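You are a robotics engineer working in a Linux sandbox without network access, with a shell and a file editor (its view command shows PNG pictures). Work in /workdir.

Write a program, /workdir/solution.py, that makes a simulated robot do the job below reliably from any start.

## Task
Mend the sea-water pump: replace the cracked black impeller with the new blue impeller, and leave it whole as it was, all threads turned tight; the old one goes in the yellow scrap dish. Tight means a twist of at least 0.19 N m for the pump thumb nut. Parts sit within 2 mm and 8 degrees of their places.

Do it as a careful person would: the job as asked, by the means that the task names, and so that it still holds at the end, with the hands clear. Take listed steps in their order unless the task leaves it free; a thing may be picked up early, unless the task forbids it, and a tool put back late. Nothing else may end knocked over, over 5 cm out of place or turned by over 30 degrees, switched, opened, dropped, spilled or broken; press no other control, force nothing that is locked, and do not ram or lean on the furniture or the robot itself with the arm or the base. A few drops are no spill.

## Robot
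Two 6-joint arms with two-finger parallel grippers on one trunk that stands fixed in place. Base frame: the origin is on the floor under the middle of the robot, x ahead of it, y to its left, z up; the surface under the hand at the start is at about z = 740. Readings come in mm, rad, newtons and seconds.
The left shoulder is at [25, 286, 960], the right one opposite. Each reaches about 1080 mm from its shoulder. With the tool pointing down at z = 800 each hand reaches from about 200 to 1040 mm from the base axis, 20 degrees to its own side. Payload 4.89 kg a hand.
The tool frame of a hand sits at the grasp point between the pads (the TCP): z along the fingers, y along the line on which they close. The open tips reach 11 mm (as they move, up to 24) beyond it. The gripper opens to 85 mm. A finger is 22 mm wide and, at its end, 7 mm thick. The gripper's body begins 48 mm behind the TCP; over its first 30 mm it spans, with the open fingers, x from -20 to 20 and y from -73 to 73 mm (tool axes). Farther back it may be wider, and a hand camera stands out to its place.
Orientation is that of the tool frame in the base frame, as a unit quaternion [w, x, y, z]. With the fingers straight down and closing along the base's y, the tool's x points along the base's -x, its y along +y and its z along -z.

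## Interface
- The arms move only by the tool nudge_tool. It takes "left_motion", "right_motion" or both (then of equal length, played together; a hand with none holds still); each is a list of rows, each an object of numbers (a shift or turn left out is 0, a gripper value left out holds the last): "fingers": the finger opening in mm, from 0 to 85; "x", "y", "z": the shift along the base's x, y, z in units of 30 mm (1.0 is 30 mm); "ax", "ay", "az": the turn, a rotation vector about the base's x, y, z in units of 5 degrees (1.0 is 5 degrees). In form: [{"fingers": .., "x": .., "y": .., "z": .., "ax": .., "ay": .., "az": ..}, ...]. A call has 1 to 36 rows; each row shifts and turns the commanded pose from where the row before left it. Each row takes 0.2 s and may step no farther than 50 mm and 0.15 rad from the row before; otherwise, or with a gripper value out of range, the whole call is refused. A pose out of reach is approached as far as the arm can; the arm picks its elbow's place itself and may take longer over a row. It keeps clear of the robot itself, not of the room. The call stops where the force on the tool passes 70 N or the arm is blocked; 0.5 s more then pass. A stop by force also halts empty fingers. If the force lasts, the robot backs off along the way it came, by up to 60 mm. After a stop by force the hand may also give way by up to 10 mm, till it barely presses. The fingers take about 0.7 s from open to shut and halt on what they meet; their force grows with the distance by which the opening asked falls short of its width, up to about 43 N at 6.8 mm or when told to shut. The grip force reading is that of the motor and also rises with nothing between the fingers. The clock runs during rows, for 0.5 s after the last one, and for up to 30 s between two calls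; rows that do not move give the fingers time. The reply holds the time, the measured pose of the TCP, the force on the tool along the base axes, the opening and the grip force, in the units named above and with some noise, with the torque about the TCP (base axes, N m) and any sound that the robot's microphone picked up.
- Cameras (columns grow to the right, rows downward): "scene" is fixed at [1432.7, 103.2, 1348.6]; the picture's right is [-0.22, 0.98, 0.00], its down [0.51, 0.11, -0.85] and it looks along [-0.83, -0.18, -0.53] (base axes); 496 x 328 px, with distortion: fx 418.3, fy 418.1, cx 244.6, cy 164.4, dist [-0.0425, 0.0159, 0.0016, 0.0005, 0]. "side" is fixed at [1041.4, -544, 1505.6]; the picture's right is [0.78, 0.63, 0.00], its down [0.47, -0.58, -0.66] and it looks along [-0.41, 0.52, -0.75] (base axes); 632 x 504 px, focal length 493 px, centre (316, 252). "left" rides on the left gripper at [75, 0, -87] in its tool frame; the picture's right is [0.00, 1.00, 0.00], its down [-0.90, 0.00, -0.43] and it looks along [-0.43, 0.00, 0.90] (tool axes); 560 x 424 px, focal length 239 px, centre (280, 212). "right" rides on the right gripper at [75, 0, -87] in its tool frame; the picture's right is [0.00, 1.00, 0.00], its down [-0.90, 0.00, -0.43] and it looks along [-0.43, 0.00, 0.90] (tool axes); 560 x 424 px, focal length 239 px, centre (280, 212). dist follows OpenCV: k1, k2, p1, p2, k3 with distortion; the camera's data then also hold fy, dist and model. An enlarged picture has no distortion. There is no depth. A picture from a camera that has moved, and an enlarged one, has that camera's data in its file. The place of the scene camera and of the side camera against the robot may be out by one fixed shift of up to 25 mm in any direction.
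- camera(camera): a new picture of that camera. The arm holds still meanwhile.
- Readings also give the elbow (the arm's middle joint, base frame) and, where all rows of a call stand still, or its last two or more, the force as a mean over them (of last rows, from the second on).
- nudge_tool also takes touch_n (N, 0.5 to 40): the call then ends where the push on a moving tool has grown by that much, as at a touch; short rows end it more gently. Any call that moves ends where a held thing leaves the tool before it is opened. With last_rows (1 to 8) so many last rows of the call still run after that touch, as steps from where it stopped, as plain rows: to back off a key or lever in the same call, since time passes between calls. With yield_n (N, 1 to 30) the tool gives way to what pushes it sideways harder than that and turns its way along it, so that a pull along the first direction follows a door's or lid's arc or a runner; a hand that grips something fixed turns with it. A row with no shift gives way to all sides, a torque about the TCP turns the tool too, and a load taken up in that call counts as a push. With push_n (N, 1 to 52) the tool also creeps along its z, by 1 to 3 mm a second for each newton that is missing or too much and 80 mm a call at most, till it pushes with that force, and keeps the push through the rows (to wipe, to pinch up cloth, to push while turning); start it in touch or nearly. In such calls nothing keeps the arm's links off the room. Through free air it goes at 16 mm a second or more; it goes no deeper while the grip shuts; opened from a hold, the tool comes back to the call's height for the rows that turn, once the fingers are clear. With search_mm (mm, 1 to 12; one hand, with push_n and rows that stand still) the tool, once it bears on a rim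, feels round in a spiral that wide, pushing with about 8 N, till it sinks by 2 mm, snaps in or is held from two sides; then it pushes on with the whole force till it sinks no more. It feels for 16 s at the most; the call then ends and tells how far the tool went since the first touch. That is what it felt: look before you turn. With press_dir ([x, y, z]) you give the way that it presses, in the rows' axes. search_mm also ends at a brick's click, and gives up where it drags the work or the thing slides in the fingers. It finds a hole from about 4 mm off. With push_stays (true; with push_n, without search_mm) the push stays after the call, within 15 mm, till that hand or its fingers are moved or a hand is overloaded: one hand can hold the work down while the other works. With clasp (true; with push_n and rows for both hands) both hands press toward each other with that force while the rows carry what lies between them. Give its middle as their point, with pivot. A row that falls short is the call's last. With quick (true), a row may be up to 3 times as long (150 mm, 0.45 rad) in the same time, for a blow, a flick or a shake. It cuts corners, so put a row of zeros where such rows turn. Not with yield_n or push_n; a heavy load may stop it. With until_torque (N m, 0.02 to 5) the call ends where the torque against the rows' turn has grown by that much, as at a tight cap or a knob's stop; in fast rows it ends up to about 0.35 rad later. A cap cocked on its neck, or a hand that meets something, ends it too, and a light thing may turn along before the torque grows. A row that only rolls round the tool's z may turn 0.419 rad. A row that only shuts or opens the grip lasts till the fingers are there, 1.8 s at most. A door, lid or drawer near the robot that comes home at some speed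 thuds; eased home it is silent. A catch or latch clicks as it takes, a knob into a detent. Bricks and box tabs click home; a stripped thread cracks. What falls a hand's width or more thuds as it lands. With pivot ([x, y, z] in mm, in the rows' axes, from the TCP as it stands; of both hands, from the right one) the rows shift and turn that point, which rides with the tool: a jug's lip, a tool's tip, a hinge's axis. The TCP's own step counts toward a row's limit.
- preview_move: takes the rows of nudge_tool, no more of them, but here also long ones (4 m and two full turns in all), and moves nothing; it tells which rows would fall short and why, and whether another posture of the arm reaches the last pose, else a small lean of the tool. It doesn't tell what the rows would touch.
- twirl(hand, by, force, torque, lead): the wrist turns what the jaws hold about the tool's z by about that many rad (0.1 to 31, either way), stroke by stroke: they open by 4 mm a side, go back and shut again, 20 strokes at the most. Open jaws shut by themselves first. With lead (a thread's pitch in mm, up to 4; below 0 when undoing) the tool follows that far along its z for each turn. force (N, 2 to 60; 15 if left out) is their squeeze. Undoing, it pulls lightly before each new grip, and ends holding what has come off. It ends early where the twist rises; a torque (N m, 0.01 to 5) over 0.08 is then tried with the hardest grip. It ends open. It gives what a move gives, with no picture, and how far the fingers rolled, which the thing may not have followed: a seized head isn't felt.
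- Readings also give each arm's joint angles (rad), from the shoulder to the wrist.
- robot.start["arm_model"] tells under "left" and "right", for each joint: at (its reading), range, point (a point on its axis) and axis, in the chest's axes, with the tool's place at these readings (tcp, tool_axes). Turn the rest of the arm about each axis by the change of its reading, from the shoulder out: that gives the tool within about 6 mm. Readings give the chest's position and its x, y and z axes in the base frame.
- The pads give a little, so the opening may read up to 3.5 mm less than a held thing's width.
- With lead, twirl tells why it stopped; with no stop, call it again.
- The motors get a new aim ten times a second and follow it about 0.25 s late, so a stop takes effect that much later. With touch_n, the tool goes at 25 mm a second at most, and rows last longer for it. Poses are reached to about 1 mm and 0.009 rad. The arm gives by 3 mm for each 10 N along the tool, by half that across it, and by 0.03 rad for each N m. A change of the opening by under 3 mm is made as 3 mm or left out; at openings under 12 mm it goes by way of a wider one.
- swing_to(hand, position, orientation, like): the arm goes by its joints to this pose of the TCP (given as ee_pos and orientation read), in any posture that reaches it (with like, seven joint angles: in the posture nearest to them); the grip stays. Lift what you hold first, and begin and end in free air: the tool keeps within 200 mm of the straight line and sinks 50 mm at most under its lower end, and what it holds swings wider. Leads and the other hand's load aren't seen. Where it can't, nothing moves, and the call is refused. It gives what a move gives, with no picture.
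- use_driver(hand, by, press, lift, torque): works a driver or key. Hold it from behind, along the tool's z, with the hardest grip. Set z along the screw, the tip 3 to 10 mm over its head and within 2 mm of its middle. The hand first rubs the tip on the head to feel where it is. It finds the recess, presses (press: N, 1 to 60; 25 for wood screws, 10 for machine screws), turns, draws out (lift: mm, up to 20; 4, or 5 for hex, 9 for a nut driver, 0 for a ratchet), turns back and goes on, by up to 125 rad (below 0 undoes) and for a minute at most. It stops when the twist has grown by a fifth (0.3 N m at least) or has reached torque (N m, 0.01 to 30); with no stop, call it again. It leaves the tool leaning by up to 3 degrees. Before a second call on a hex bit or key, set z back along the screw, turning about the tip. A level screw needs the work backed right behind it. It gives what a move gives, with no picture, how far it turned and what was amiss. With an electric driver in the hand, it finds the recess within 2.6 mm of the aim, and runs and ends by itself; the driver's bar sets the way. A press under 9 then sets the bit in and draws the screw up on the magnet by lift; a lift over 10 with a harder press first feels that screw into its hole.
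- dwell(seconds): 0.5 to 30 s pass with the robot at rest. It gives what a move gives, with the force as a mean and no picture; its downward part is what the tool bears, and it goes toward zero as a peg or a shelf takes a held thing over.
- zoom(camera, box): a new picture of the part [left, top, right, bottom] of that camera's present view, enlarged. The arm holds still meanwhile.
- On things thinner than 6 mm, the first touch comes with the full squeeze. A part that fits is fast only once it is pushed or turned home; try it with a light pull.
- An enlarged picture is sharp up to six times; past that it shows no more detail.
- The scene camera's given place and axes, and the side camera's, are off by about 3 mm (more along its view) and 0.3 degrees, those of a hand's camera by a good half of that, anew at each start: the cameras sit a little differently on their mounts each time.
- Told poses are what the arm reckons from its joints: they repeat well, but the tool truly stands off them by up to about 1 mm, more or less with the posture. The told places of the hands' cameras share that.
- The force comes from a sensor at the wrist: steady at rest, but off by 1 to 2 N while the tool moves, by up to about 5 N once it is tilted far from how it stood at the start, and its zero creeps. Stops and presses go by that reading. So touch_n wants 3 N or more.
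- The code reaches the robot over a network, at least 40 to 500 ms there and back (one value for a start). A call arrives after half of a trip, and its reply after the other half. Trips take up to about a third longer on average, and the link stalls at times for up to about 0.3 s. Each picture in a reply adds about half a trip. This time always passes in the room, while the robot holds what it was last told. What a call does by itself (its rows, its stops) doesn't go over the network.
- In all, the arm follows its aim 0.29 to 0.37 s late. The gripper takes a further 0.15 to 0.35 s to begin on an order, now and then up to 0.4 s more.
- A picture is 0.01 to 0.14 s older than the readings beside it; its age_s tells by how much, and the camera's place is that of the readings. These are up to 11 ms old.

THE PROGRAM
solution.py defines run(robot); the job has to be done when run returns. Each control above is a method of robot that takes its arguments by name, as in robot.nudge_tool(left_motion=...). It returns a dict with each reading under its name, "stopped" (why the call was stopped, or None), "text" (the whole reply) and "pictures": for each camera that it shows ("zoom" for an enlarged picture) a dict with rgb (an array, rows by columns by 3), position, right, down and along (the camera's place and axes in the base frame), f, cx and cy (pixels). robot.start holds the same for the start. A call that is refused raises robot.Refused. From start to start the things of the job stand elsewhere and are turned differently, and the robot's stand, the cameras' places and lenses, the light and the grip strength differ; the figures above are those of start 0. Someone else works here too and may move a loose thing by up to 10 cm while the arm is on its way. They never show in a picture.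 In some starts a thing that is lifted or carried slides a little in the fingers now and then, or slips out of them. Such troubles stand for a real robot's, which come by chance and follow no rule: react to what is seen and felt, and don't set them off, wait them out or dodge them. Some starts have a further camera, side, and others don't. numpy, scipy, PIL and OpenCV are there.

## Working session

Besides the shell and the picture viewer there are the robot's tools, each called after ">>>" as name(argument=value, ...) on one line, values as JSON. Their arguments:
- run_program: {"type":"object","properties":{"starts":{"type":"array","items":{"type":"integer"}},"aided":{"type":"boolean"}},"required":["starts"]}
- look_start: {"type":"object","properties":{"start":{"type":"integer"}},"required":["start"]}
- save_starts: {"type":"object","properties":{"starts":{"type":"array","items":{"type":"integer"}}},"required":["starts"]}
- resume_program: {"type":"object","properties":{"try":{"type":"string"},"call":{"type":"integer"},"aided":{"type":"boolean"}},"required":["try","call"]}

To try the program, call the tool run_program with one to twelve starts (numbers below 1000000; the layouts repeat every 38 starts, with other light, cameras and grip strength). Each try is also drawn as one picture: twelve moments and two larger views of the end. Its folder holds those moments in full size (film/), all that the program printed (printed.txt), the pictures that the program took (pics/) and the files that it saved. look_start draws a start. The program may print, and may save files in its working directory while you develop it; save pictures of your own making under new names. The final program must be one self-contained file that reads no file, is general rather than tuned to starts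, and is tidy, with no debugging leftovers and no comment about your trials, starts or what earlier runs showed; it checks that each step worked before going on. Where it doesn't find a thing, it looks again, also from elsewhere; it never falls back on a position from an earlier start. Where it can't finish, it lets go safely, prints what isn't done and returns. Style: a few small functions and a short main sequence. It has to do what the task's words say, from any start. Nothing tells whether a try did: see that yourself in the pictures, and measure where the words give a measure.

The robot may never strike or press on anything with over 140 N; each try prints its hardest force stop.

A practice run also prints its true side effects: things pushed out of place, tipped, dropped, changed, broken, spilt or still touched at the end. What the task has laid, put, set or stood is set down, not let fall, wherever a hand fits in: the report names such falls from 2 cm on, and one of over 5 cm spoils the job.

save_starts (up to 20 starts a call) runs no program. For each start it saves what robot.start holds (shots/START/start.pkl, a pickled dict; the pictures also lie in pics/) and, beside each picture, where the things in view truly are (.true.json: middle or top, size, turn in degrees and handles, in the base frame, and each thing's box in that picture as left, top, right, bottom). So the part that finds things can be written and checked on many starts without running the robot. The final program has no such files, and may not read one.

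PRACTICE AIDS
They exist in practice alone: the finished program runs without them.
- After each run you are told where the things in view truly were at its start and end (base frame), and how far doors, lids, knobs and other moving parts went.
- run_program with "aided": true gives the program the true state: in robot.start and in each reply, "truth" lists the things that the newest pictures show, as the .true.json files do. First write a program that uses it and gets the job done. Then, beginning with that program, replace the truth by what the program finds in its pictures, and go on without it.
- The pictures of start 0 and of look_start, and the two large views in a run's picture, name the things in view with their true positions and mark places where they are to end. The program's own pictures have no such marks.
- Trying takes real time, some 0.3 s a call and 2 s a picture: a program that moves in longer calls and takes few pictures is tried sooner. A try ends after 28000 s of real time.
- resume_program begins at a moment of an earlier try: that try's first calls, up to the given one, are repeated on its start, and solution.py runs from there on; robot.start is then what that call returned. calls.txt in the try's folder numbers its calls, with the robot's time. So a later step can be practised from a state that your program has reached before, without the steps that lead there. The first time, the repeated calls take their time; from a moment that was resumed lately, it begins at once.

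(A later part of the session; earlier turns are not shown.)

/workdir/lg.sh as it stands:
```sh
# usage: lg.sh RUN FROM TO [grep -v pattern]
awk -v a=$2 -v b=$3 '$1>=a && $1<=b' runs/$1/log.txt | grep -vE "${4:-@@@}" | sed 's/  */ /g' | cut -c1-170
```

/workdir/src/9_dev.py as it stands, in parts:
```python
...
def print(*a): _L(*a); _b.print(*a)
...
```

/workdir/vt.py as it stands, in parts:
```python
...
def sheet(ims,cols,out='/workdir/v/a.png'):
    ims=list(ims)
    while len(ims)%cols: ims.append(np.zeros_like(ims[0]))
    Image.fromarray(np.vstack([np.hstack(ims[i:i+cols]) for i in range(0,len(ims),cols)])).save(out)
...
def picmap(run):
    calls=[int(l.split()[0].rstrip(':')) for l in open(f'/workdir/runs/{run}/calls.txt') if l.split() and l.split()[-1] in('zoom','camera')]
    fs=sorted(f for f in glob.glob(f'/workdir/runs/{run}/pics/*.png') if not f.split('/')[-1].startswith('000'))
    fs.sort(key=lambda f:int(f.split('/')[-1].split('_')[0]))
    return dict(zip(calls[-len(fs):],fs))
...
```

```bash
cd /workdir && sh lg.sh 024_start17 112 165; echo; sh lg.sh 024_start22 322 365
```

```text
 112 291.0 . r 6 [783.9, 72.9, 890.0] y44.9 F[0.0, 0.2, 0.0] T0.0 w34.8 g0.1 e[0.0,0.0,-0.0] s19 
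 112 291.0 < set_down None 
 112 291.0 > find thumb nut <784.8 71.2 749.0 y45.1> (749.00)
 113 293.1 . r 3 [85] [805.1, 71.3, 889.6] y0.0 F[-0.7, 0.0, 0.1] T0.01 w85.3 g0.1 e[0.3,0.1,-0.4] s21 
 114 293.1 match thumb nut r 20 (<783.5 74.0 749.0 y8.6> 0.81) 0.1s
 114 293.1 < find <783.5 74.0 749.0 y38.6> 
 114 293.1 < take_off None 
 114 293.1 > attempt take_off cover
 114 293.1 > take_off cover
 114 293.1 > free_spot cover
 115 295.5 . r 6 [85] [623.9, -64.4, 1028.8] y-0.0 F[0.0, 0.3, 0.4] T0.0 w85.3 g0.0 e[0.2,-0.6,-1.2] s44 
 116 295.5 < free_spot <685.7 38.2 749.0 y0.0> 
 116 295.5 > pick_up cover
 116 295.5 > lift_off_seat cover
 116 295.5 > find pump <793.7 -93.8 749.0 y0.0> (749.00)
 117 297.8 . r 6 [85] [813.6, -94.1, 890.2] y0.0 F[-0.7, -0.2, 0.6] T0.04 w85.3 g0.0 e[-0.1,-0.3,0.2] s40 
 118 297.8 match pump r 20 (<793.5 -93.6 749.0 y-180.0> 0.93) 0.4s
 118 297.8 < find <793.5 -93.6 749.0 y0.0> 
 118 297.8 < find_pump None pump <793.5 -93.6 749.0 y0.0>
 119 297.8 match cover r 6 (<793.9 -93.9 821.5 y-0.1> 0.71) 0.9s
 119 297.8 < lift_off_seat 0.51 
 119 297.8 > grasp cover <793.5 -93.6 821.5 y0.0>
 120 301.3 . r 1 [33] [793.8, -93.4, 889.4] y-0.1 F[-0.4, 0.2, -0.1] T0.01 w32.8 g0.0 e[0.3,0.2,-0.6] s20 
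 121 302.4 . r 1 [33] [793.9, -93.2, 884.1] y-0.1 F[-0.2, -0.3, 0.3] T0.03 w32.8 g0.2 e[0.4,0.4,-0.4] s5 
 122 304.6 . r 7 {'touch_n': 6} [793.5, -93.4, 854.4] y-0.1 F[0.0, 0.4, 1.1] T0.02 w32.8 g0.0 e[-0.0,0.2,-0.1] s4 
 123 306.9 . r 1 [13] [793.6, -93.9, 854.5] y-0.1 F[-0.1, -0.3, 1.1] T0.02 w20.9 g42.7 e[0.1,-0.3,-0.0] s0 
 123 306.9 < grasp None 
 124 308.5 . r 4 {'touch_n': 30} [793.5, -93.6, 873.2] y-0.1 F[0.3, 0.2, -2.5] T-0.01 w20.9 g42.7 e[-0.0,-0.0,-0.3] s5 
 124 308.5 TRUE pump cover (794, -103, 849, -180, 0)
 125 309.5 . r 1 [793.3, -93.9, 889.3] y-0.1 F[0.4, 0.5, -1.3] T0.01 w20.9 g43.0 e[-0.2,-0.3,-0.7] s16 
 125 309.5 TRUE pump cover (794, -103, 866, -180, 0)
 125 309.5 < pick_up None held <-0.1 0.0 -33.0 y0.1>
 125 309.5 > lay_aside
 125 309.5 > set_down <685.7 38.2 749.0 y0.0>
 126 311.5 . r 6 [698.5, 22.5, 889.9] y-0.2 F[-0.9, -0.4, 0.2] T0.02 w13.3 g0.0 STOP the held thing left the tool; the comman ['heard: thud']
 126 311.5 TRUE pump cover (737, -24, 771, -179, 21)
 126 311.5 Trouble: a part slipped out of the fingers.
 127 313.1 . r 1 [33] [698.6, 22.4, 890.0] y-0.2 F[0.0, 0.0, -0.2] T0.02 w33.1 g0.0 e[0.1,-0.1,0.1] s0 
 127 313.1 > take_off cover
 127 313.1 > free_spot cover
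 128 315.0 . r 5 [85] [623.3, -63.8, 1029.9] y-0.2 F[-0.1, -0.1, 0.3] T-0.01 w85.3 g0.1 e[-0.2,-0.2,-0.1] s36 
 129 315.0 TRUE cracked black impeller (794, -95, 806, -180, 0)
 129 315.0 < free_spot <634.5 44.4 749.0 y0.0> 
 129 315.0 > pick_up cover
 129 315.0 > lift_off_seat cover
 129 315.0 < lift_off_seat None 
 129 315.0 > find cover <698.4 22.5 749.0 y-0.1> (749.00 761.00 740.00)
 130 317.1 . r 5 [85] [718.5, 22.5, 889.8] y-0.2 F[-0.4, 0.0, -0.2] T0.02 w85.3 g0.1 e[0.1,-0.0,-0.2] s38 
 131 317.1 match cover r 20 (None 0.00) 1.6s
 132 320.5 . r 4 [85] [663.3, -64.1, 1030.0] y-0.2 F[-1.1, 0.0, -0.2] T0.01 w85.3 g0.1 e[-0.2,-0.5,0.0] s43 
 133 320.5 match cover r 261 (<736.1 -13.3 761.0 y11.3> 0.48) 0.6s
 134 323.1 . r 4 [85] [755.7, -13.2, 889.5] y-0.2 F[-0.3, -0.1, 0.6] T0.01 w85.3 g0.1 e[-0.4,0.1,-0.5] s44 
 135 323.1 match cover r 20 (<736.9 -16.9 761.0 y3.6> 0.26) 1.1s
 136 326.6 . r 7 [85] [502.7, -94.0, 1029.3] y-0.2 F[-0.8, 0.1, 0.7] T0.02 w85.3 g0.1 e[-0.8,-0.4,-0.7] s43 
 137 326.6 match cover r 261 (<736.9 -12.3 761.0 y16.6> 0.34) 0.5s
 138 329.8 . r 7 [85] [756.6, -12.9, 889.5] y-0.2 F[-0.8, 0.0, 0.6] T0.02 w85.3 g0.1 e[-0.3,-0.6,-0.5] s43 
 139 329.8 match cover r 20 (<737.2 -16.9 761.0 y3.6> 0.25) 1.2s
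 140 332.7 . r 3 [85] [662.9, -24.0, 919.8] y-0.2 F[-0.2, 0.8, 0.9] T0.01 w85.3 g0.1 e[-0.6,-0.4,-0.2] s33 
 141 332.7 match cover r 151 (<734.8 -12.4 761.0 y12.5> 0.39) 1.0s
 142 335.4 . r 3 [85] [754.4, -13.1, 890.0] y-0.2 F[-0.8, 0.6, 0.9] T0.01 w85.3 g0.0 e[-0.4,-0.7,0.0] s32 
 143 335.4 match cover r 20 (<736.8 -16.8 761.0 y3.7> 0.24) 1.4s
 144 338.6 . r 3 [85] [663.1, -94.0, 920.0] y-0.2 F[-0.7, 0.4, 0.3] T0.0 w85.3 g0.1 e[-0.4,-0.4,0.0] s42 
 145 338.6 match cover r 151 (<742.5 -9.0 749.0 y14.7> 0.39) 1.1s
 146 341.4 . r 3 [85] [761.8, -8.7, 890.0] y-0.2 F[-0.4, -0.1, 0.2] T0.02 w85.3 g0.2 e[-0.7,0.3,0.0] s45 
 147 341.4 match cover r 20 (<737.3 -17.8 749.0 y0.7> 0.23) 1.5s
 148 344.1 . r 1 [85] [753.7, -3.8, 919.9] y-0.2 F[0.0, 0.4, 0.0] T0.0 w85.3 g0.1 e[0.2,-0.2,-0.1] s32 
 149 344.1 match cover r 151 (<737.3 -16.7 761.0 y4.1> 0.45) 1.0s
 150 346.4 . r 1 [85] [757.4, -17.1, 890.2] y-0.2 F[0.1, 0.0, 0.5] T0.01 w85.3 g0.1 e[0.1,-0.4,0.2] s33 
 151 346.4 match cover r 20 (<737.1 -17.2 761.0 y3.8> 0.25) 1.3s
 152 350.0 . r 6 [85] [533.0, -23.2, 919.8] y-0.2 F[0.0, 0.1, 0.8] T0.03 w85.3 g0.1 e[-0.5,0.4,-0.2] s38 
 153 350.0 match cover r 151 (<514.8 -103.4 761.0 y40.7> 0.14) 1.2s
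 154 352.7 . r 2 [85] [533.2, -93.7, 920.2] y-0.2 F[-0.8, -0.4, 0.0] T0.01 w85.3 g0.2 e[-0.3,-0.1,0.2] s35 
 155 352.7 match cover r 151 (<520.9 -110.0 740.0 y40.3> 0.14) 1.2s
 156 356.2 . r 6 [85] [773.2, -93.5, 960.1] y-0.2 F[-0.4, -0.2, -0.3] T0.0 w85.3 g0.0 e[-0.3,0.1,0.1] s41 
 157 356.2 match cover r 191 (<737.4 -16.7 749.0 y0.5> 0.37) 0.7s
 158 358.6 . r 3 [85] [756.8, -16.8, 890.2] y-0.2 F[0.0, 0.5, 0.0] T0.03 w85.3 g0.2 e[-0.6,-0.1,0.2] s35 
 159 358.6 match cover r 20 (<737.2 -17.1 761.0 y3.8> 0.27) 1.3s
 160 362.3 . r 6 [85] [662.7, -63.4, 1130.4] y-0.2 F[-0.2, 0.1, 0.6] T0.03 w85.3 g0.0 e[-0.8,0.2,0.4] s44 
 161 362.3 match cover r 361 (<736.7 -13.4 761.0 y6.9> 0.48) 0.8s
 162 365.4 . r 6 [85] [755.7, -13.0, 890.1] y-0.2 F[-0.4, -0.2, 0.8] T0.02 w85.3 g0.0 e[-1.0,0.4,0.1] s44 
 163 365.4 match cover r 20 (<737.2 -17.0 761.0 y3.6> 0.26) 1.4s
 163 365.4 Trouble: the cover is not to be found.
 163 365.4 > take_off cover
 163 365.4 > free_spot cover
 164 368.9 . r 5 [85] [623.0, -63.4, 1030.0] y-0.2 F[-1.2, -0.2, 0.6] T0.01 w85.3 g0.1 e[-0.5,0.2,0.0] s40 
 165 368.9 < free_spot <634.5 44.4 749.0 y0.0> 
 165 368.9 > pick_up cover
 165 368.9 > lift_off_seat cover
 165 368.9 < lift_off_seat None 
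 165 368.9 > find cover <698.4 22.5 749.0 y-0.1> (749.00 761.00 740.00)

 322 656.3 match pump r 20 (<794.6 -44.7 749.0 y-179.9> 0.86) 0.3s
 322 656.3 < find <794.6 -44.7 749.0 y0.1> 
 322 656.3 < find_pump None pump <794.6 -44.7 749.0 y0.1>
 323 656.3 match thumb nut r 6 (<794.5 -83.5 826.4 y7.7> 0.97) 0.1s
 323 656.3 < lift_off_seat 0.35 
 323 656.3 < put_on None 
 323 656.3 > attempt put_on thumb nut0
 323 656.3 > put_on thumb nut0
 323 656.3 > lift_off_seat thumb nut0
 323 656.3 < lift_off_seat None 
 323 656.3 > pick_up thumb nut0
 323 656.3 > lift_off_seat thumb nut0
 323 656.3 < lift_off_seat None 
 323 656.3 > find thumb nut <764.6 81.2 749.0 y29.1> (749.00 761.00 740.00)
 324 658.5 . r 3 [85] [784.1, 81.4, 889.6] y0.2 F[0.5, -0.1, -0.3] T0.03 w84.9 g0.1 e[-0.5,0.2,-0.4] s43 
 325 658.5 match thumb nut r 20 (<764.2 81.3 749.0 y14.2> 0.91) 0.2s
 325 658.5 < find <764.2 81.3 749.0 y29.2> 
 325 658.5 > grasp thumb nut0 <764.2 81.3 749.0 y29.2>
 326 661.0 . r 4 [35] [764.2, 81.0, 890.6] y29.5 F[0.9, 0.1, -0.1] T0.03 w34.8 g0.0 e[-0.0,-0.3,0.6] s5 
 327 662.2 . r 2 [35] [764.1, 81.0, 806.9] y29.5 F[0.6, -0.1, 0.5] T0.04 w34.8 g0.1 e[-0.1,-0.3,0.4] s42 
 328 662.2 match thumb nut r 4 (<764.0 81.5 749.0 y14.2> 0.91) 0.1s
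 329 664.6 . r 7 {'touch_n': 6} [764.4, 81.0, 776.9] y29.0 F[0.8, 0.3, 0.6] T0.04 w34.8 g0.1 e[0.2,-0.3,0.4] s4 
 330 665.9 . r 1 [17] [764.4, 81.0, 777.1] y29.0 F[1.2, 0.2, 0.9] T0.03 w24.3 g26.0 e[0.2,-0.3,0.6] s0 
 330 665.9 < grasp None 
 331 667.5 . r 5 [764.1, 80.9, 890.4] y29.0 F[0.1, -0.1, -0.1] T0.01 w16.8 g0.0 STOP the held thing left the tool; the comman 
 331 667.5 TRUE pump thumb nut (780, 69, 762, 69, 90)
 331 667.5 Trouble: a part slipped out of the fingers.
 332 668.9 . r 1 [35] [764.2, 80.9, 890.3] y29.0 F[0.3, 0.1, -0.4] T0.01 w34.8 g0.1 e[0.1,0.0,-0.1] s0 
 332 668.9 > put_on thumb nut0
 332 668.9 > lift_off_seat thumb nut0
 332 668.9 < lift_off_seat None 
 332 668.9 > pick_up thumb nut0
 332 668.9 > lift_off_seat thumb nut0
 332 668.9 < lift_off_seat None 
 332 668.9 > find thumb nut <764.1 80.9 749.0 y29.2> (749.00 761.00 740.00)
 333 670.5 . r 4 [85] [783.8, 80.8, 889.9] y-0.1 F[0.6, 0.0, -0.3] T0.01 w85.2 g0.0 e[-0.3,-0.1,-0.1] s5 
 334 670.5 match thumb nut r 20 (<777.6 68.6 761.0 y13.8> 0.28) 0.3s
 335 672.8 . r 5 [85] [664.2, -14.3, 1029.4] y-0.1 F[1.0, 0.4, -0.7] T0.01 w85.2 g0.1 e[-0.4,0.4,-0.6] s41 
 336 672.8 match thumb nut r 261 (<649.4 -274.4 740.0 y-4.8> 0.36) 0.6s
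 337 675.1 . r 4 [85] [504.8, -44.7, 1029.8] y-0.1 F[0.9, -0.1, -0.3] T0.01 w85.2 g0.0 e[0.2,-0.0,-0.2] s41 
 338 675.1 match thumb nut r 261 (<493.7 -39.3 749.0 y1.7> 0.44) 0.6s
 339 677.4 . r 4 [85] [513.6, -38.9, 889.8] y0.0 F[0.3, 0.1, 0.4] T0.02 w85.2 g0.0 e[-0.1,0.4,-0.2] s35 
 340 677.4 match thumb nut r 20 (<496.0 -40.3 740.0 y10.1> 0.25) 0.2s
 341 679.4 . r 4 [85] [664.9, 25.7, 919.7] y-0.0 F[0.5, -0.2, 0.3] T0.03 w85.2 g0.1 e[0.3,0.4,-0.3] s42 
 342 679.4 match thumb nut r 151 (<770.2 65.5 761.0 y0.3> 0.38) 0.3s
 343 681.5 . r 4 [85] [789.9, 65.4, 890.0] y-0.0 F[0.2, -0.7, 0.1] T0.02 w85.2 g0.2 e[-0.3,-0.1,0.0] s34 
 344 681.5 match thumb nut r 20 (<777.5 67.4 761.0 y10.3> 0.28) 0.2s
 345 683.5 . r 4 [85] [664.3, -44.2, 919.8] y-0.1 F[0.6, 0.2, -0.4] T0.03 w85.2 g0.1 e[-0.3,0.5,-0.2] s42 
 346 683.5 match thumb nut r 151 (<761.2 13.6 749.0 y4.7> 0.21) 0.2s
 347 685.4 . r 3 [85] [754.0, 45.5, 919.1] y-0.0 F[0.5, -0.4, -0.2] T0.02 w85.2 g0.0 e[-0.6,0.2,-0.9] s42 
 348 685.4 match thumb nut r 151 (<771.9 65.9 761.0 y0.7> 0.37) 0.2s
 349 687.1 . r 2 [85] [791.2, 65.6, 890.1] y0.0 F[0.3, -0.1, 0.0] T0.02 w85.2 g0.1 e[-0.7,-0.3,0.1] s26 
 350 687.1 match thumb nut r 20 (<786.2 69.2 740.0 y11.8> 0.26) 0.2s
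 351 690.2 . r 6 [85] [534.4, 25.2, 919.9] y-0.1 F[0.7, 0.1, -0.4] T0.02 w85.2 g0.1 e[-0.2,-0.1,-0.1] s44 
 352 690.2 match thumb nut r 151 (<495.8 -40.4 740.0 y8.4> 0.27) 0.3s
 353 691.9 . r 2 [85] [534.8, -44.2, 919.8] y-0.1 F[0.6, 0.5, -0.3] T0.03 w85.2 g0.0 e[0.2,0.5,-0.2] s35 
 354 691.9 match thumb nut r 151 (<494.8 -39.7 749.0 y-2.9> 0.34) 0.3s
 355 693.4 . r 1 [85] [515.1, -39.7, 889.6] y-0.1 F[1.7, 0.0, 0.4] T0.03 w85.2 g0.1 e[0.3,-0.0,-0.4] s36 
 356 693.4 match thumb nut r 20 (<496.1 -40.5 740.0 y9.5> 0.27) 0.2s
 357 696.6 . r 6 [85] [774.0, -44.6, 960.4] y-0.1 F[1.1, -0.1, -0.6] T0.0 w85.2 g0.0 e[-0.6,0.1,0.4] s45 
 358 696.6 match thumb nut r 191 (<835.4 -100.4 740.0 y8.2> 0.34) 0.4s
 359 698.5 . r 3 [85] [854.6, -99.7, 890.4] y0.0 F[0.3, 1.1, -0.2] T0.02 w85.2 g0.1 e[-0.8,0.7,0.4] s40 
 360 698.5 match thumb nut r 20 (None 0.00) 0.2s
 361 701.3 . r 8 [85] [664.3, -14.3, 1129.8] y-0.1 F[1.3, -0.2, -0.1] T0.02 w85.2 g0.2 e[-0.3,0.4,-0.2] s40 
 362 701.3 match thumb nut r 361 (<869.7 -27.2 761.0 y5.2> 0.46) 1.1s
 363 705.1 . r 8 [85] [877.6, -27.5, 901.1] y-0.0 F[0.5, -0.4, -0.7] T0.01 w85.2 g0.2 e[-12.1,-0.3,11.1] s41 ['right hand out of reach, approached as far as the arm can: 
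 364 705.1 match thumb nut r 20 (<856.1 -41.9 761.0 y1.1> 0.16) 0.2s
 364 705.1 Trouble: the thumb nut is not to be found.
 364 705.1 > put_on thumb nut0
 364 705.1 > lift_off_seat thumb nut0
 364 705.1 < lift_off_seat None 
 364 705.1 > pick_up thumb nut0
 364 705.1 > lift_off_seat thumb nut0
 364 705.1 < lift_off_seat None 
 364 705.1 > find thumb nut <764.1 80.9 749.0 y29.2> (749.00 761.00 740.00)
 365 707.0 . r 4 [85] [783.9, 80.9, 889.9] y-0.1 F[0.8, -0.2, 0.0] T0.02 w85.2 g0.1 e[-0.2,-0.0,-0.1] s36 
```

```bash
cd /workdir && sh lg.sh 024_start24 300 366 '\. [lr] ' | cut -c1-120 | head -70; echo; sh lg.sh 024_start24 240 256 | cut -c1-150
```

```text
 301 588.3 match thumb nut r 20 (<763.7 129.8 749.0 y13.4> 0.92) 0.2s
 303 589.7 match thumb nut r 20 (<763.7 129.8 749.0 y13.5> 0.94) 0.3s
 303 589.7 < find <763.7 129.8 749.0 y13.5> 
 303 589.7 > grasp thumb nut1 <763.7 129.8 749.0 y13.5>
 306 593.2 match thumb nut r 4 (<763.9 129.6 749.0 y-1.7> 0.78) 0.1s
 308 597.6 < grasp None 
 309 599.5 TRUE pump thumb nut (766, 173, 756, -110, 180)
 309 599.5 Trouble: a part slipped out of the fingers.
 310 600.6 TRUE pump thumb nut (658, 129, 756, 97, 0)
 310 600.6 > put_on thumb nut1
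 310 600.6 > lift_off_seat thumb nut1
 310 600.6 < lift_off_seat None 
 310 600.6 > pick_up thumb nut1
 310 600.6 > lift_off_seat thumb nut1
 310 600.6 < lift_off_seat None 
 310 600.6 > find thumb nut <763.2 130.5 749.0 y-16.5> (749.00 761.00 740.00)
 312 602.5 match thumb nut r 20 (<767.4 149.0 749.0 y-2.7> 0.11) 0.2s
 314 604.7 match thumb nut r 261 (<659.6 131.3 740.0 y6.3> 0.50) 0.6s
 316 607.0 match thumb nut r 20 (<657.8 128.8 749.0 y4.9> 0.93) 0.2s
 316 607.0 < find <657.8 128.8 749.0 y-10.1> 
 316 607.0 > grasp thumb nut1 <657.8 128.8 749.0 y-10.1>
 319 610.3 match thumb nut r 4 (<658.0 128.5 749.0 y4.8> 0.85) 0.1s
 321 614.6 < grasp None 
 322 616.4 TRUE pump thumb nut (658, 128, 870, 96, 1)
 322 616.4 < pick_up None held <0.3 -0.0 -26.9 y-0.3 t0.2>
 322 616.4 > install
 322 616.4 > find pump <793.7 4.7 749.0 y-0.0> (749.00)
 323 618.5 TRUE pump thumb nut (814, 4, 871, 106, 0)
 324 618.5 match pump r 20 (<793.7 4.9 749.0 y-0.0> 0.81) 0.2s
 324 618.5 < find <793.7 4.9 749.0 y-0.0> 
 324 618.5 < find_pump None pump <793.7 4.9 749.0 y-0.0>
 325 620.3 TRUE pump thumb nut (794, -34, 870, 91, 1)
 326 621.3 TRUE pump thumb nut (828, 24, 833, 64, 0)
 326 621.3 TRUE pump thumb nut (794, -34, 854, 91, 0)
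 326 621.3 TRUE pump thumb nut (766, 173, 756, -110, 180)
 326 621.3 > check_hold
 327 621.3 fit <792.9 -34.2 848.9 y0.0> (<793.7 -34.3 847.5 y-1.5 t0.4> 0.82) [ 0.83 -0.05 -1.42 0.39 0.06 -1.47]
 327 621.3 fit <791.3 -35.8 848.9 y7.1> (<793.4 -34.2 847.8 y-0.6 t0.7> 0.75) [ 2.17 1.67 -1.09 0.65 0.25 -7.69]
 327 621.3 fit <792.5 -31.4 848.9 y14.1> (<792.4 -31.5 849.2 y16.3 t1.4> 0.13) [-0.03 -0.09 0.3 -0.64 -1.3 2.22]
 327 621.3 fit <798.1 -31.0 848.9 y14.1> (<798.5 -30.8 847.9 y11.0 t0.9> 0.12) [ 0.42 0.21 -0.95 -0.77 0.46 -3.09]
 327 621.3 match thumb nut r 4 (<793.7 -34.3 847.5 y-1.5 t0.4> 0.82) 0.1s
 327 621.3 < check_hold None held <0.1 -0.5 -28.3 y-2.0 t0.3>
 328 622.5 TRUE pump thumb nut (794, -34, 851, 92, 0)
 329 623.4 TRUE pump thumb nut (794, -34, 847, 92, 0)
 329 623.4 > lower <793.7 -34.1 831.2 y-15.0> 3 4
 330 625.2 TRUE pump thumb nut (794, -34, 839, 92, 0)
 330 625.2 < lower 1.38 
 330 625.2 > screw_on <793.7 -34.1 826.0 y-15.0>
 331 628.7 TRUE pump thumb nut (794, -34, 839, -73, 0)
 332 632.4 TRUE pump thumb nut (828, 24, 833, 64, 0)
 333 637.2 TRUE pump thumb nut (794, -34, 838, -33, 0)
 333 637.2 TRUE pump thumb nut (766, 173, 756, -110, 180)
 336 648.7 TRUE pump thumb nut (794, -34, 837, 10, 0)
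 339 658.8 TRUE pump thumb nut (794, -34, 836, 49, 0)
 342 670.4 TRUE pump thumb nut (794, -34, 835, 90, 0)
 345 682.3 TRUE pump thumb nut (794, -34, 835, 131, 0)
 346 684.5 TRUE pump thumb nut (828, 24, 833, 64, 0)
 348 693.6 TRUE pump thumb nut (794, -34, 834, 170, 0)
 348 693.6 TRUE pump thumb nut (766, 173, 756, -110, 180)
 351 702.1 TRUE pump thumb nut (794, -34, 834, 120, 0)
 353 704.6 < screw_on None 
 353 704.6 < install None 
 353 704.6 > lift_off_seat thumb nut1
 353 704.6 > find pump <793.7 4.9 749.0 y-0.0> (749.00)
 355 706.3 match pump r 20 (<793.3 4.8 749.0 y179.9> 0.85) 0.3s
 355 706.3 < find <793.3 4.8 749.0 y-0.1> 
 355 706.3 < find_pump None pump <793.3 4.8 749.0 y-0.1>
 356 706.3 match thumb nut r 6 (<793.7 -34.6 825.7 y13.4> 0.96) 0.2s
 356 706.3 < lift_off_seat -0.25 
 356 706.3 < put_on None 

 240 471.7 . l 1 [85] [813.5, 5.0, 889.9] y-0.1 F[0.2, 0.7, 0.1] T0.0 w84.8 g0.0 e[-0.5,-0.0,-0.1] s19 
 241 471.7 match pump r 20 (<794.0 5.1 749.0 y180.0> 0.97) 0.3s
 241 471.7 < find <794.0 5.1 749.0 y-0.0> 
 241 471.7 < find_pump None pump <794.0 5.1 749.0 y-0.0>
 242 471.7 match cover r 6 (<793.8 4.8 821.1 y-0.1> 0.65) 0.5s
 242 471.7 < lift_off_seat 0.09 
 242 471.7 < put_on None 
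 242 471.7 > attempt put_on thumb nut2
 242 471.7 > put_on thumb nut2
 242 471.7 > lift_off_seat thumb nut2
 242 471.7 < lift_off_seat None 
 242 471.7 > pick_up thumb nut2
 242 471.7 > lift_off_seat thumb nut2
 242 471.7 < lift_off_seat None 
 242 471.7 > find thumb nut <742.5 166.5 749.0 y-34.7> (749.00 761.00 740.00)
 243 474.5 . l 4 [85] [761.8, 166.5, 889.4] y-0.1 F[0.7, 0.8, -0.5] T0.01 w84.8 g0.0 e[-0.7,-0.0,-0.6] s42 
 244 474.5 match thumb nut r 20 (<742.7 166.6 749.0 y10.4> 0.89) 0.2s
 244 474.5 < find <742.7 166.6 749.0 y-34.6> 
 244 474.5 > grasp thumb nut2 <742.7 166.6 749.0 y-34.6>
 245 476.7 . l 5 [35] [743.3, 165.9, 890.2] y-34.8 F[0.5, 0.2, 0.0] T0.0 w35.6 g0.0 e[0.6,-0.7,0.2] s4 
 246 477.8 . l 2 [35] [743.1, 166.0, 806.4] y-34.7 F[-0.2, 0.2, 0.1] T-0.01 w35.6 g0.1 e[0.4,-0.6,-0.1] s42 
 246 477.8 TRUE pump thumb nut (727, 160, 757, 90, 11)
 247 477.8 TRUE pump thumb nut (794, 158, 756, 141, 0)
 247 477.8 TRUE pump thumb nut (658, 129, 758, 97, 11)
 247 477.8 TRUE pump thumb nut (764, 130, 756, 106, 0)
 247 477.8 match thumb nut r 4 (<746.3 163.3 749.0 y15.7> 0.07) 0.1s
 247 477.8 Trouble: the thumb nut has moved.
 248 479.3 . l 1 [43.6] [743.0, 166.0, 806.2] y-34.7 F[-0.1, 0.4, -0.2] T0.0 w43.7 g0.1 e[0.3,-0.6,-0.3] s0 
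 248 479.3 TRUE pump thumb nut (659, 129, 756, 97, 0)
 249 481.0 . l 5 [743.1, 166.1, 890.4] y-34.7 F[-0.2, -0.1, -0.6] T-0.02 w43.7 g0.1 e[0.4,-0.5,0.4] s17 
 249 481.0 > put_on thumb nut2
 249 481.0 > lift_off_seat thumb nut2
 249 481.0 < lift_off_seat None 
 249 481.0 > pick_up thumb nut2
 249 481.0 > lift_off_seat thumb nut2
 249 481.0 < lift_off_seat None 
 249 481.0 > find thumb nut <742.7 166.6 749.0 y-34.6> (749.00 761.00 740.00)
 250 482.7 . l 5 [85] [763.0, 166.7, 889.4] y0.0 F[-0.1, 0.0, -0.6] T0.02 w84.8 g0.0 e[0.3,0.1,-0.6] s4 
 251 482.7 match thumb nut r 20 (<761.7 147.0 761.0 y7.8> 0.12) 0.2s
 252 484.9 . l 5 [85] [663.8, 34.5, 1029.2] y-0.1 F[0.7, 1.2, -0.5] T0.0 w84.8 g0.1 e[-0.2,-0.6,-0.8] s43 
 253 484.9 match thumb nut r 261 (<793.0 158.0 749.0 y-6.5> 0.59) 0.6s
 254 487.6 . l 6 [85] [812.7, 157.3, 890.2] y-0.1 F[0.5, 0.5, 0.0] T0.01 w84.8 g0.1 e[-0.3,-0.7,0.2] s40 
 255 487.6 match thumb nut r 20 (<793.3 158.1 749.0 y3.3> 0.90) 0.2s
 255 487.6 < find <793.3 158.1 749.0 y-41.7> 
 255 487.6 > grasp thumb nut2 <793.3 158.1 749.0 y-41.7>
 256 490.0 . l 3 [35] [792.7, 157.6, 890.0] y18.3 F[0.6, 0.8, -0.6] T-0.01 w35.1 g0.1 e[-0.6,-0.5,-0.0] s7 
```

```bash
cd /workdir && sh lg.sh 024_start25 186 200 | cut -c1-150;  sh lg.sh 024_start25 260 275 '\. [lr] ' | cut -c1-120;  sh lg.sh 024_start25 334 404 '\. [lr] ' | cut -c1-120 | head -90
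```

```text
 186 447.6 . r 5 [557.2, 40.4, 889.7] y55.2 F[-0.3, 0.0, -0.5] T-0.03 w39.1 g1.6 e[-0.3,-0.9,-0.3] s23 
 186 447.6 TRUE new blue impeller (558, 40, 872, 85, 0)
 186 447.6 < pick_up None held <0.5 -0.0 -28.4 y-90.0 t0.3>
 186 447.6 > install
 186 447.6 > find pump <792.8 -93.3 749.0 y0.2> (749.00)
 187 451.3 . r 13 [812.2, -94.7, 889.6] y0.0 F[-0.6, -0.4, 0.0] T-0.01 w39.1 g1.6 e[-0.6,-1.4,-0.4] s29 
 187 451.3 TRUE new blue impeller (813, -96, 872, 30, 0)
 188 451.3 match pump r 20 (<790.8 -93.2 749.0 y-179.8> 0.68) 0.3s
 188 451.3 < find <790.8 -93.2 749.0 y0.2> 
 188 451.3 < find_pump None pump <790.8 -93.2 749.0 y0.2>
 189 454.1 . r 4 [790.1, -94.1, 889.9] y30.0 F[0.3, -0.1, -0.1] T-0.01 w39.1 g1.3 e[-0.3,-0.6,-0.1] s6 
 189 454.1 TRUE new blue impeller (791, -95, 872, 60, 0)
 190 455.5 . r 2 [790.0, -94.2, 856.6] y29.9 F[-0.1, -0.2, 0.6] T0.0 w39.1 g1.1 e[-0.4,-0.7,-0.8] s16 
 190 455.5 TRUE new blue impeller (791, -95, 839, 60, 0)
 190 455.5 > check_hold
 191 455.5 fit <790.2 -93.2 828.2 y120.8> (<788.9 -93.9 829.9 y119.9 t0.7> 0.75) [-1.37 -0.7 1.72 -0.61 0.41 -0.98]
 191 455.5 fit <787.8 -93.2 828.2 y64.6> (<789.9 -91.1 826.4 y65.1 t4.2> 0.33) [ 2.02 2.16 -1.77 4.02 -1.08 0.49]
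 191 455.5 fit <790.2 -90.8 828.2 y52.1> (<790.5 -90.9 828.4 y51.7 t2.2> 0.29) [ 0.29 -0.08 0.23 -0.3 -2.21 -0.41]
 191 455.5 fit <792.6 -92.8 828.2 y64.6> (<791.4 -92.6 828.6 y64.5 t1.3> 0.29) [-1.29 0.24 0.45 1.27 -0.04 -0.13]
 191 455.5 match new impeller r 4 (<788.9 -93.9 829.9 y119.9 t0.7> 0.75) 0.3s
 191 455.5 < check_hold None held <0.4 0.9 -28.4 y-90.0 t0.9>
 192 457.7 . r 1 [790.6, -95.3, 851.8] y29.9 F[-0.2, -0.2, 0.1] T0.01 w39.1 g1.3 e[-0.3,-1.0,-0.6] s5 
 192 457.7 TRUE new blue impeller (791, -96, 835, 60, 0)
 193 459.1 . r 1 [790.5, -93.8, 847.8] y30.4 F[-0.2, 0.0, 0.6] T0.01 w39.1 g1.5 e[-0.4,0.5,-0.6] s4 
 193 459.1 TRUE new blue impeller (791, -95, 830, 60, 1)
 193 459.1 > lower <790.8 -93.2 795.0 y-59.8> 0 4
 194 461.1 . r 13 {'touch_n': 4} [790.4, -94.3, 842.2] y30.4 F[-0.3, -0.4, 0.2] T0.0 w39.4 g1.3 STOP the force on the tool changed by as much 
 194 461.1 TRUE new blue impeller (790, -96, 827, 59, 12)
 194 461.1 < lower 18.80 
 194 461.1 > lower <790.8 -93.2 795.0 y-59.8> 0 15
 195 464.3 . r 10 {'touch_n': 15} [793.0, -94.1, 833.7] y30.7 F[4.2, -1.1, 0.8] T-0.01 w44.5 g22.5 STOP the force on the tool changed by as much 
 195 464.3 TRUE new blue impeller (792, -97, 821, 61, 20)
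 195 464.3 < lower 10.30 
 195 464.3 Trouble: the new impeller does not go on.
 196 466.5 . r 6 {'touch_n': 30} [791.0, -94.1, 857.9] y30.4 F[-0.2, -0.4, -0.3] T-0.02 w44.5 g23.2 e[-2.0,0.0,-0.8] s4 
 196 466.5 TRUE new blue impeller (789, -96, 846, 60, 19)
 197 467.9 . r 2 [791.2, -94.2, 889.4] y30.4 F[0.2, -0.3, 0.0] T-0.01 w44.5 g23.0 e[-1.8,-0.1,-0.6] s16 
 197 467.9 TRUE new blue impeller (789, -96, 877, 60, 19)
 197 467.9 > lay_aside
 197 467.9 > free_spot new impeller
 198 470.0 . r 5 [618.7, -63.6, 1029.5] y-0.2 F[0.2, -0.6, 0.2] T-0.01 w44.5 g22.9 e[-2.1,-0.4,-0.5] s45 
 198 470.0 TRUE new blue impeller (617, -64, 1018, 29, 19)
 199 470.0 < free_spot <646.8 -6.2 749.0 y0.2> 
 199 470.0 > set_down <646.8 -6.2 749.0 y0.2>
 200 472.8 . r 6 [644.7, -7.2, 889.9] y30.2 F[-0.2, -0.3, 0.6] T-0.01 w44.5 g22.9 e[-2.2,0.1,-0.1] s26 
 200 472.8 TRUE new blue impeller (643, -9, 878, 60, 19)
 261 572.0 match cover r 20 (<695.1 36.4 749.0 y0.2> 0.77) 1.1s
 261 572.0 < find <695.1 36.4 749.0 y0.2> 
 261 572.0 > grasp cover <695.1 36.4 749.0 y0.2>
 264 577.1 match cover r 4 (<695.3 36.5 749.0 y120.2> 0.71) 0.3s
 266 583.0 < grasp None 
 267 585.0 TRUE pump cover (698, 27, 758, -180, 0)
 267 585.0 Trouble: a part slipped out of the fingers.
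 268 586.7 > put_on cover
 268 586.7 > lift_off_seat cover
 268 586.7 < lift_off_seat None 
 268 586.7 > pick_up cover
 268 586.7 > lift_off_seat cover
 268 586.7 < lift_off_seat None 
 268 586.7 > find cover <695.2 36.4 749.0 y0.2> (749.00 761.00 740.00)
 270 588.7 match cover r 20 (<697.1 38.0 749.0 y0.3> 0.72) 0.9s
 270 588.7 < find <697.1 38.0 749.0 y0.3> 
 270 588.7 > grasp cover <697.1 38.0 749.0 y0.3>
 273 593.5 match cover r 4 (<697.2 38.0 749.0 y0.3> 0.72) 0.3s
 275 599.5 < grasp None 
 336 739.1 match thumb nut r 4 (<769.2 72.5 749.0 y11.3> 0.92) 0.1s
 338 744.5 < grasp None 
 339 746.6 TRUE pump thumb nut (807, 93, 756, 79, 180)
 339 746.6 Trouble: a part slipped out of the fingers.
 340 748.2 > put_on thumb nut1
 340 748.2 > lift_off_seat thumb nut1
 340 748.2 < lift_off_seat None 
 340 748.2 > pick_up thumb nut1
 340 748.2 > lift_off_seat thumb nut1
 340 748.2 < lift_off_seat None 
 340 748.2 > find thumb nut <769.0 72.0 749.0 y86.3> (749.00 761.00 740.00)
 342 750.3 match thumb nut r 20 (<785.9 90.2 761.0 y9.6> 0.16) 0.2s
 344 753.5 match thumb nut r 261 (<781.9 34.2 740.0 y-0.3> 0.50) 0.7s
 346 756.8 match thumb nut r 20 (<777.5 32.2 749.0 y5.7> 0.74) 0.2s
 348 758.8 match thumb nut r 20 (<777.3 31.9 749.0 y5.8> 0.74) 0.2s
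 348 758.8 < find <777.3 31.9 749.0 y80.8> 
 348 758.8 > grasp thumb nut1 <777.3 31.9 749.0 y80.8>
 351 763.6 match thumb nut r 4 (<777.7 32.2 749.0 y5.7> 0.95) 0.1s
 353 768.9 < grasp None 
 354 771.0 TRUE pump thumb nut (779, 31, 870, 113, 1)
 354 771.0 < pick_up None held <-0.1 0.0 -27.5 y-0.1 t0.3>
 354 771.0 > install
 354 771.0 > find pump <793.0 -93.6 749.0 y0.1> (749.00)
 355 773.0 TRUE pump thumb nut (814, -95, 870, 92, 1)
 356 773.0 match pump r 20 (<792.8 -93.5 749.0 y-179.9> 0.78) 0.2s
 356 773.0 < find <792.8 -93.5 749.0 y0.1> 
 356 773.0 < find_pump None pump <792.8 -93.5 749.0 y0.1>
 357 775.4 TRUE pump thumb nut (794, -133, 870, 107, 1)
 358 776.6 TRUE pump thumb nut (794, -133, 856, 107, 1)
 358 776.6 > check_hold
 359 776.6 fit <793.3 -131.4 848.2 y0.0> (<793.0 -131.5 848.8 y0.1 t0.7> 0.74) [-0.3 -0.09 0.57 0.47 -0.5 0.1 ]
 359 776.6 fit <791.3 -130.2 848.2 y0.0> (<792.0 -130.7 848.0 y0.1 t1.7> 0.12) [ 0.75 -0.51 -0.22 -0.67 -1.53 0.08]
 359 776.6 fit <794.5 -133.4 848.2 y3.5> (<793.4 -132.0 848.0 y8.0 t1.4> 0.20) [-1.1 1.36 -0.2 -0.27 1.33 4.5 ]
 359 776.6 fit <791.3 -132.6 848.2 y3.5> (<792.3 -131.7 849.8 y1.3 t0.8> 0.58) [ 0.98 0.92 1.6 0.48 -0.62 -2.27]
 359 776.6 match thumb nut r 4 (<793.0 -131.5 848.8 y0.1 t0.7> 0.74) 0.1s
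 359 776.6 < check_hold None held <-0.2 0.8 -26.9 y-0.1 t0.5>
 360 778.6 TRUE pump thumb nut (794, -133, 851, 107, 1)
 361 779.9 TRUE pump thumb nut (828, -75, 833, 50, 0)
 361 779.9 TRUE pump thumb nut (793, -135, 846, 107, 1)
 361 779.9 > lower <792.9 -132.5 831.2 y15.1> 3 4
 362 782.0 TRUE pump thumb nut (807, 93, 756, 79, 180)
 362 782.0 TRUE pump thumb nut (794, -134, 839, 108, 0)
 362 782.0 < lower 1.37 
 362 782.0 > screw_on <792.9 -132.5 826.0 y15.1>
 363 785.3 TRUE pump thumb nut (794, -134, 839, -54, 0)
 365 794.0 TRUE pump thumb nut (794, -134, 838, -13, 0)
 368 806.0 TRUE pump thumb nut (794, -134, 837, 27, 0)
 369 808.5 TRUE pump thumb nut (828, -75, 833, 50, 0)
 371 817.7 TRUE pump thumb nut (794, -134, 836, 68, 0)
 372 820.3 TRUE pump thumb nut (807, 93, 756, 79, 180)
 374 829.9 TRUE pump thumb nut (794, -134, 835, 108, 0)
 377 839.8 TRUE pump thumb nut (794, -134, 835, 148, 0)
 380 850.7 TRUE pump thumb nut (794, -134, 834, -164, 0)
 383 859.7 TRUE pump thumb nut (794, -134, 834, 120, 0)
 384 861.5 TRUE pump thumb nut (828, -76, 833, 51, 0)
 385 863.0 < screw_on None 
 385 863.0 < install None 
 385 863.0 > lift_off_seat thumb nut1
 385 863.0 > find pump <792.8 -93.5 749.0 y0.1> (749.00)
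 387 865.5 match pump r 20 (<792.7 -93.4 749.0 y-179.9> 0.84) 0.3s
 387 865.5 < find <792.7 -93.4 749.0 y0.1> 
 387 865.5 < find_pump None pump <792.7 -93.4 749.0 y0.1>
 388 865.5 match thumb nut r 6 (<793.1 -132.2 826.3 y-1.9> 0.97) 0.1s
 388 865.5 < lift_off_seat 0.34 
 388 865.5 < put_on None 
 388 865.5 > attempt put_on thumb nut0
 388 865.5 > put_on thumb nut0
 388 865.5 > lift_off_seat thumb nut0
 388 865.5 < lift_off_seat None 
 388 865.5 > pick_up thumb nut0
 388 865.5 > lift_off_seat thumb nut0
 388 865.5 < lift_off_seat None 
 388 865.5 > find thumb nut <777.8 31.8 749.0 y35.5> (749.00 761.00 740.00)
 390 868.8 match thumb nut r 20 (<786.9 23.9 761.0 y3.2> 0.07) 0.2s
 392 871.7 match thumb nut r 261 (<764.3 -323.8 740.0 y-0.9> 0.43) 0.6s
 394 874.7 match thumb nut r 261 (<493.3 -88.9 761.0 y-3.3> 0.32) 0.6s
 396 877.8 match thumb nut r 20 (<500.6 -89.4 749.0 y12.2> 0.24) 0.2s
 398 880.5 match thumb nut r 151 (None 0.00) 0.3s
 400 883.0 match thumb nut r 151 (None 0.00) 0.3s
 402 885.5 match thumb nut r 151 (<799.1 89.7 761.0 y3.6> 0.38) 0.3s
 404 888.3 match thumb nut r 20 (<807.4 95.2 740.0 y6.2> 0.48) 0.2s
```

```bash
cd /workdir && cat > h1.py <<'E'
from vt import *
ims=[]
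for run,calls in (('024_start17',(131,133,135)),('024_start22',(334,336,342)),('024_start24',(314,368,373))):
    pm=picmap(run)
    for c in calls:
        im=np.array(Image.open(pm[c]).convert('RGB')); ims.append(cv2.resize(im,(560,424))); print(run,c,pm[c],im.shape)
sheet(ims,3)
E
python3 h1.py
```

```text
024_start17 131 /workdir/runs/024_start17/pics/163_zoom.png (424, 560, 3)
024_start17 133 /workdir/runs/024_start17/pics/166_right.png (424, 560, 3)
024_start17 135 /workdir/runs/024_start17/pics/168_zoom.png (424, 560, 3)
024_start22 334 /workdir/runs/024_start22/pics/381_zoom.png (424, 560, 3)
024_start22 336 /workdir/runs/024_start22/pics/383_right.png (424, 560, 3)
024_start22 342 /workdir/runs/024_start22/pics/389_right.png (424, 560, 3)
024_start24 314 /workdir/runs/024_start24/pics/357_left.png (424, 560, 3)
024_start24 368 /workdir/runs/024_start24/pics/415_zoom.png (424, 560, 3)
024_start24 373 /workdir/runs/024_start24/pics/420_zoom.png (424, 560, 3)
```

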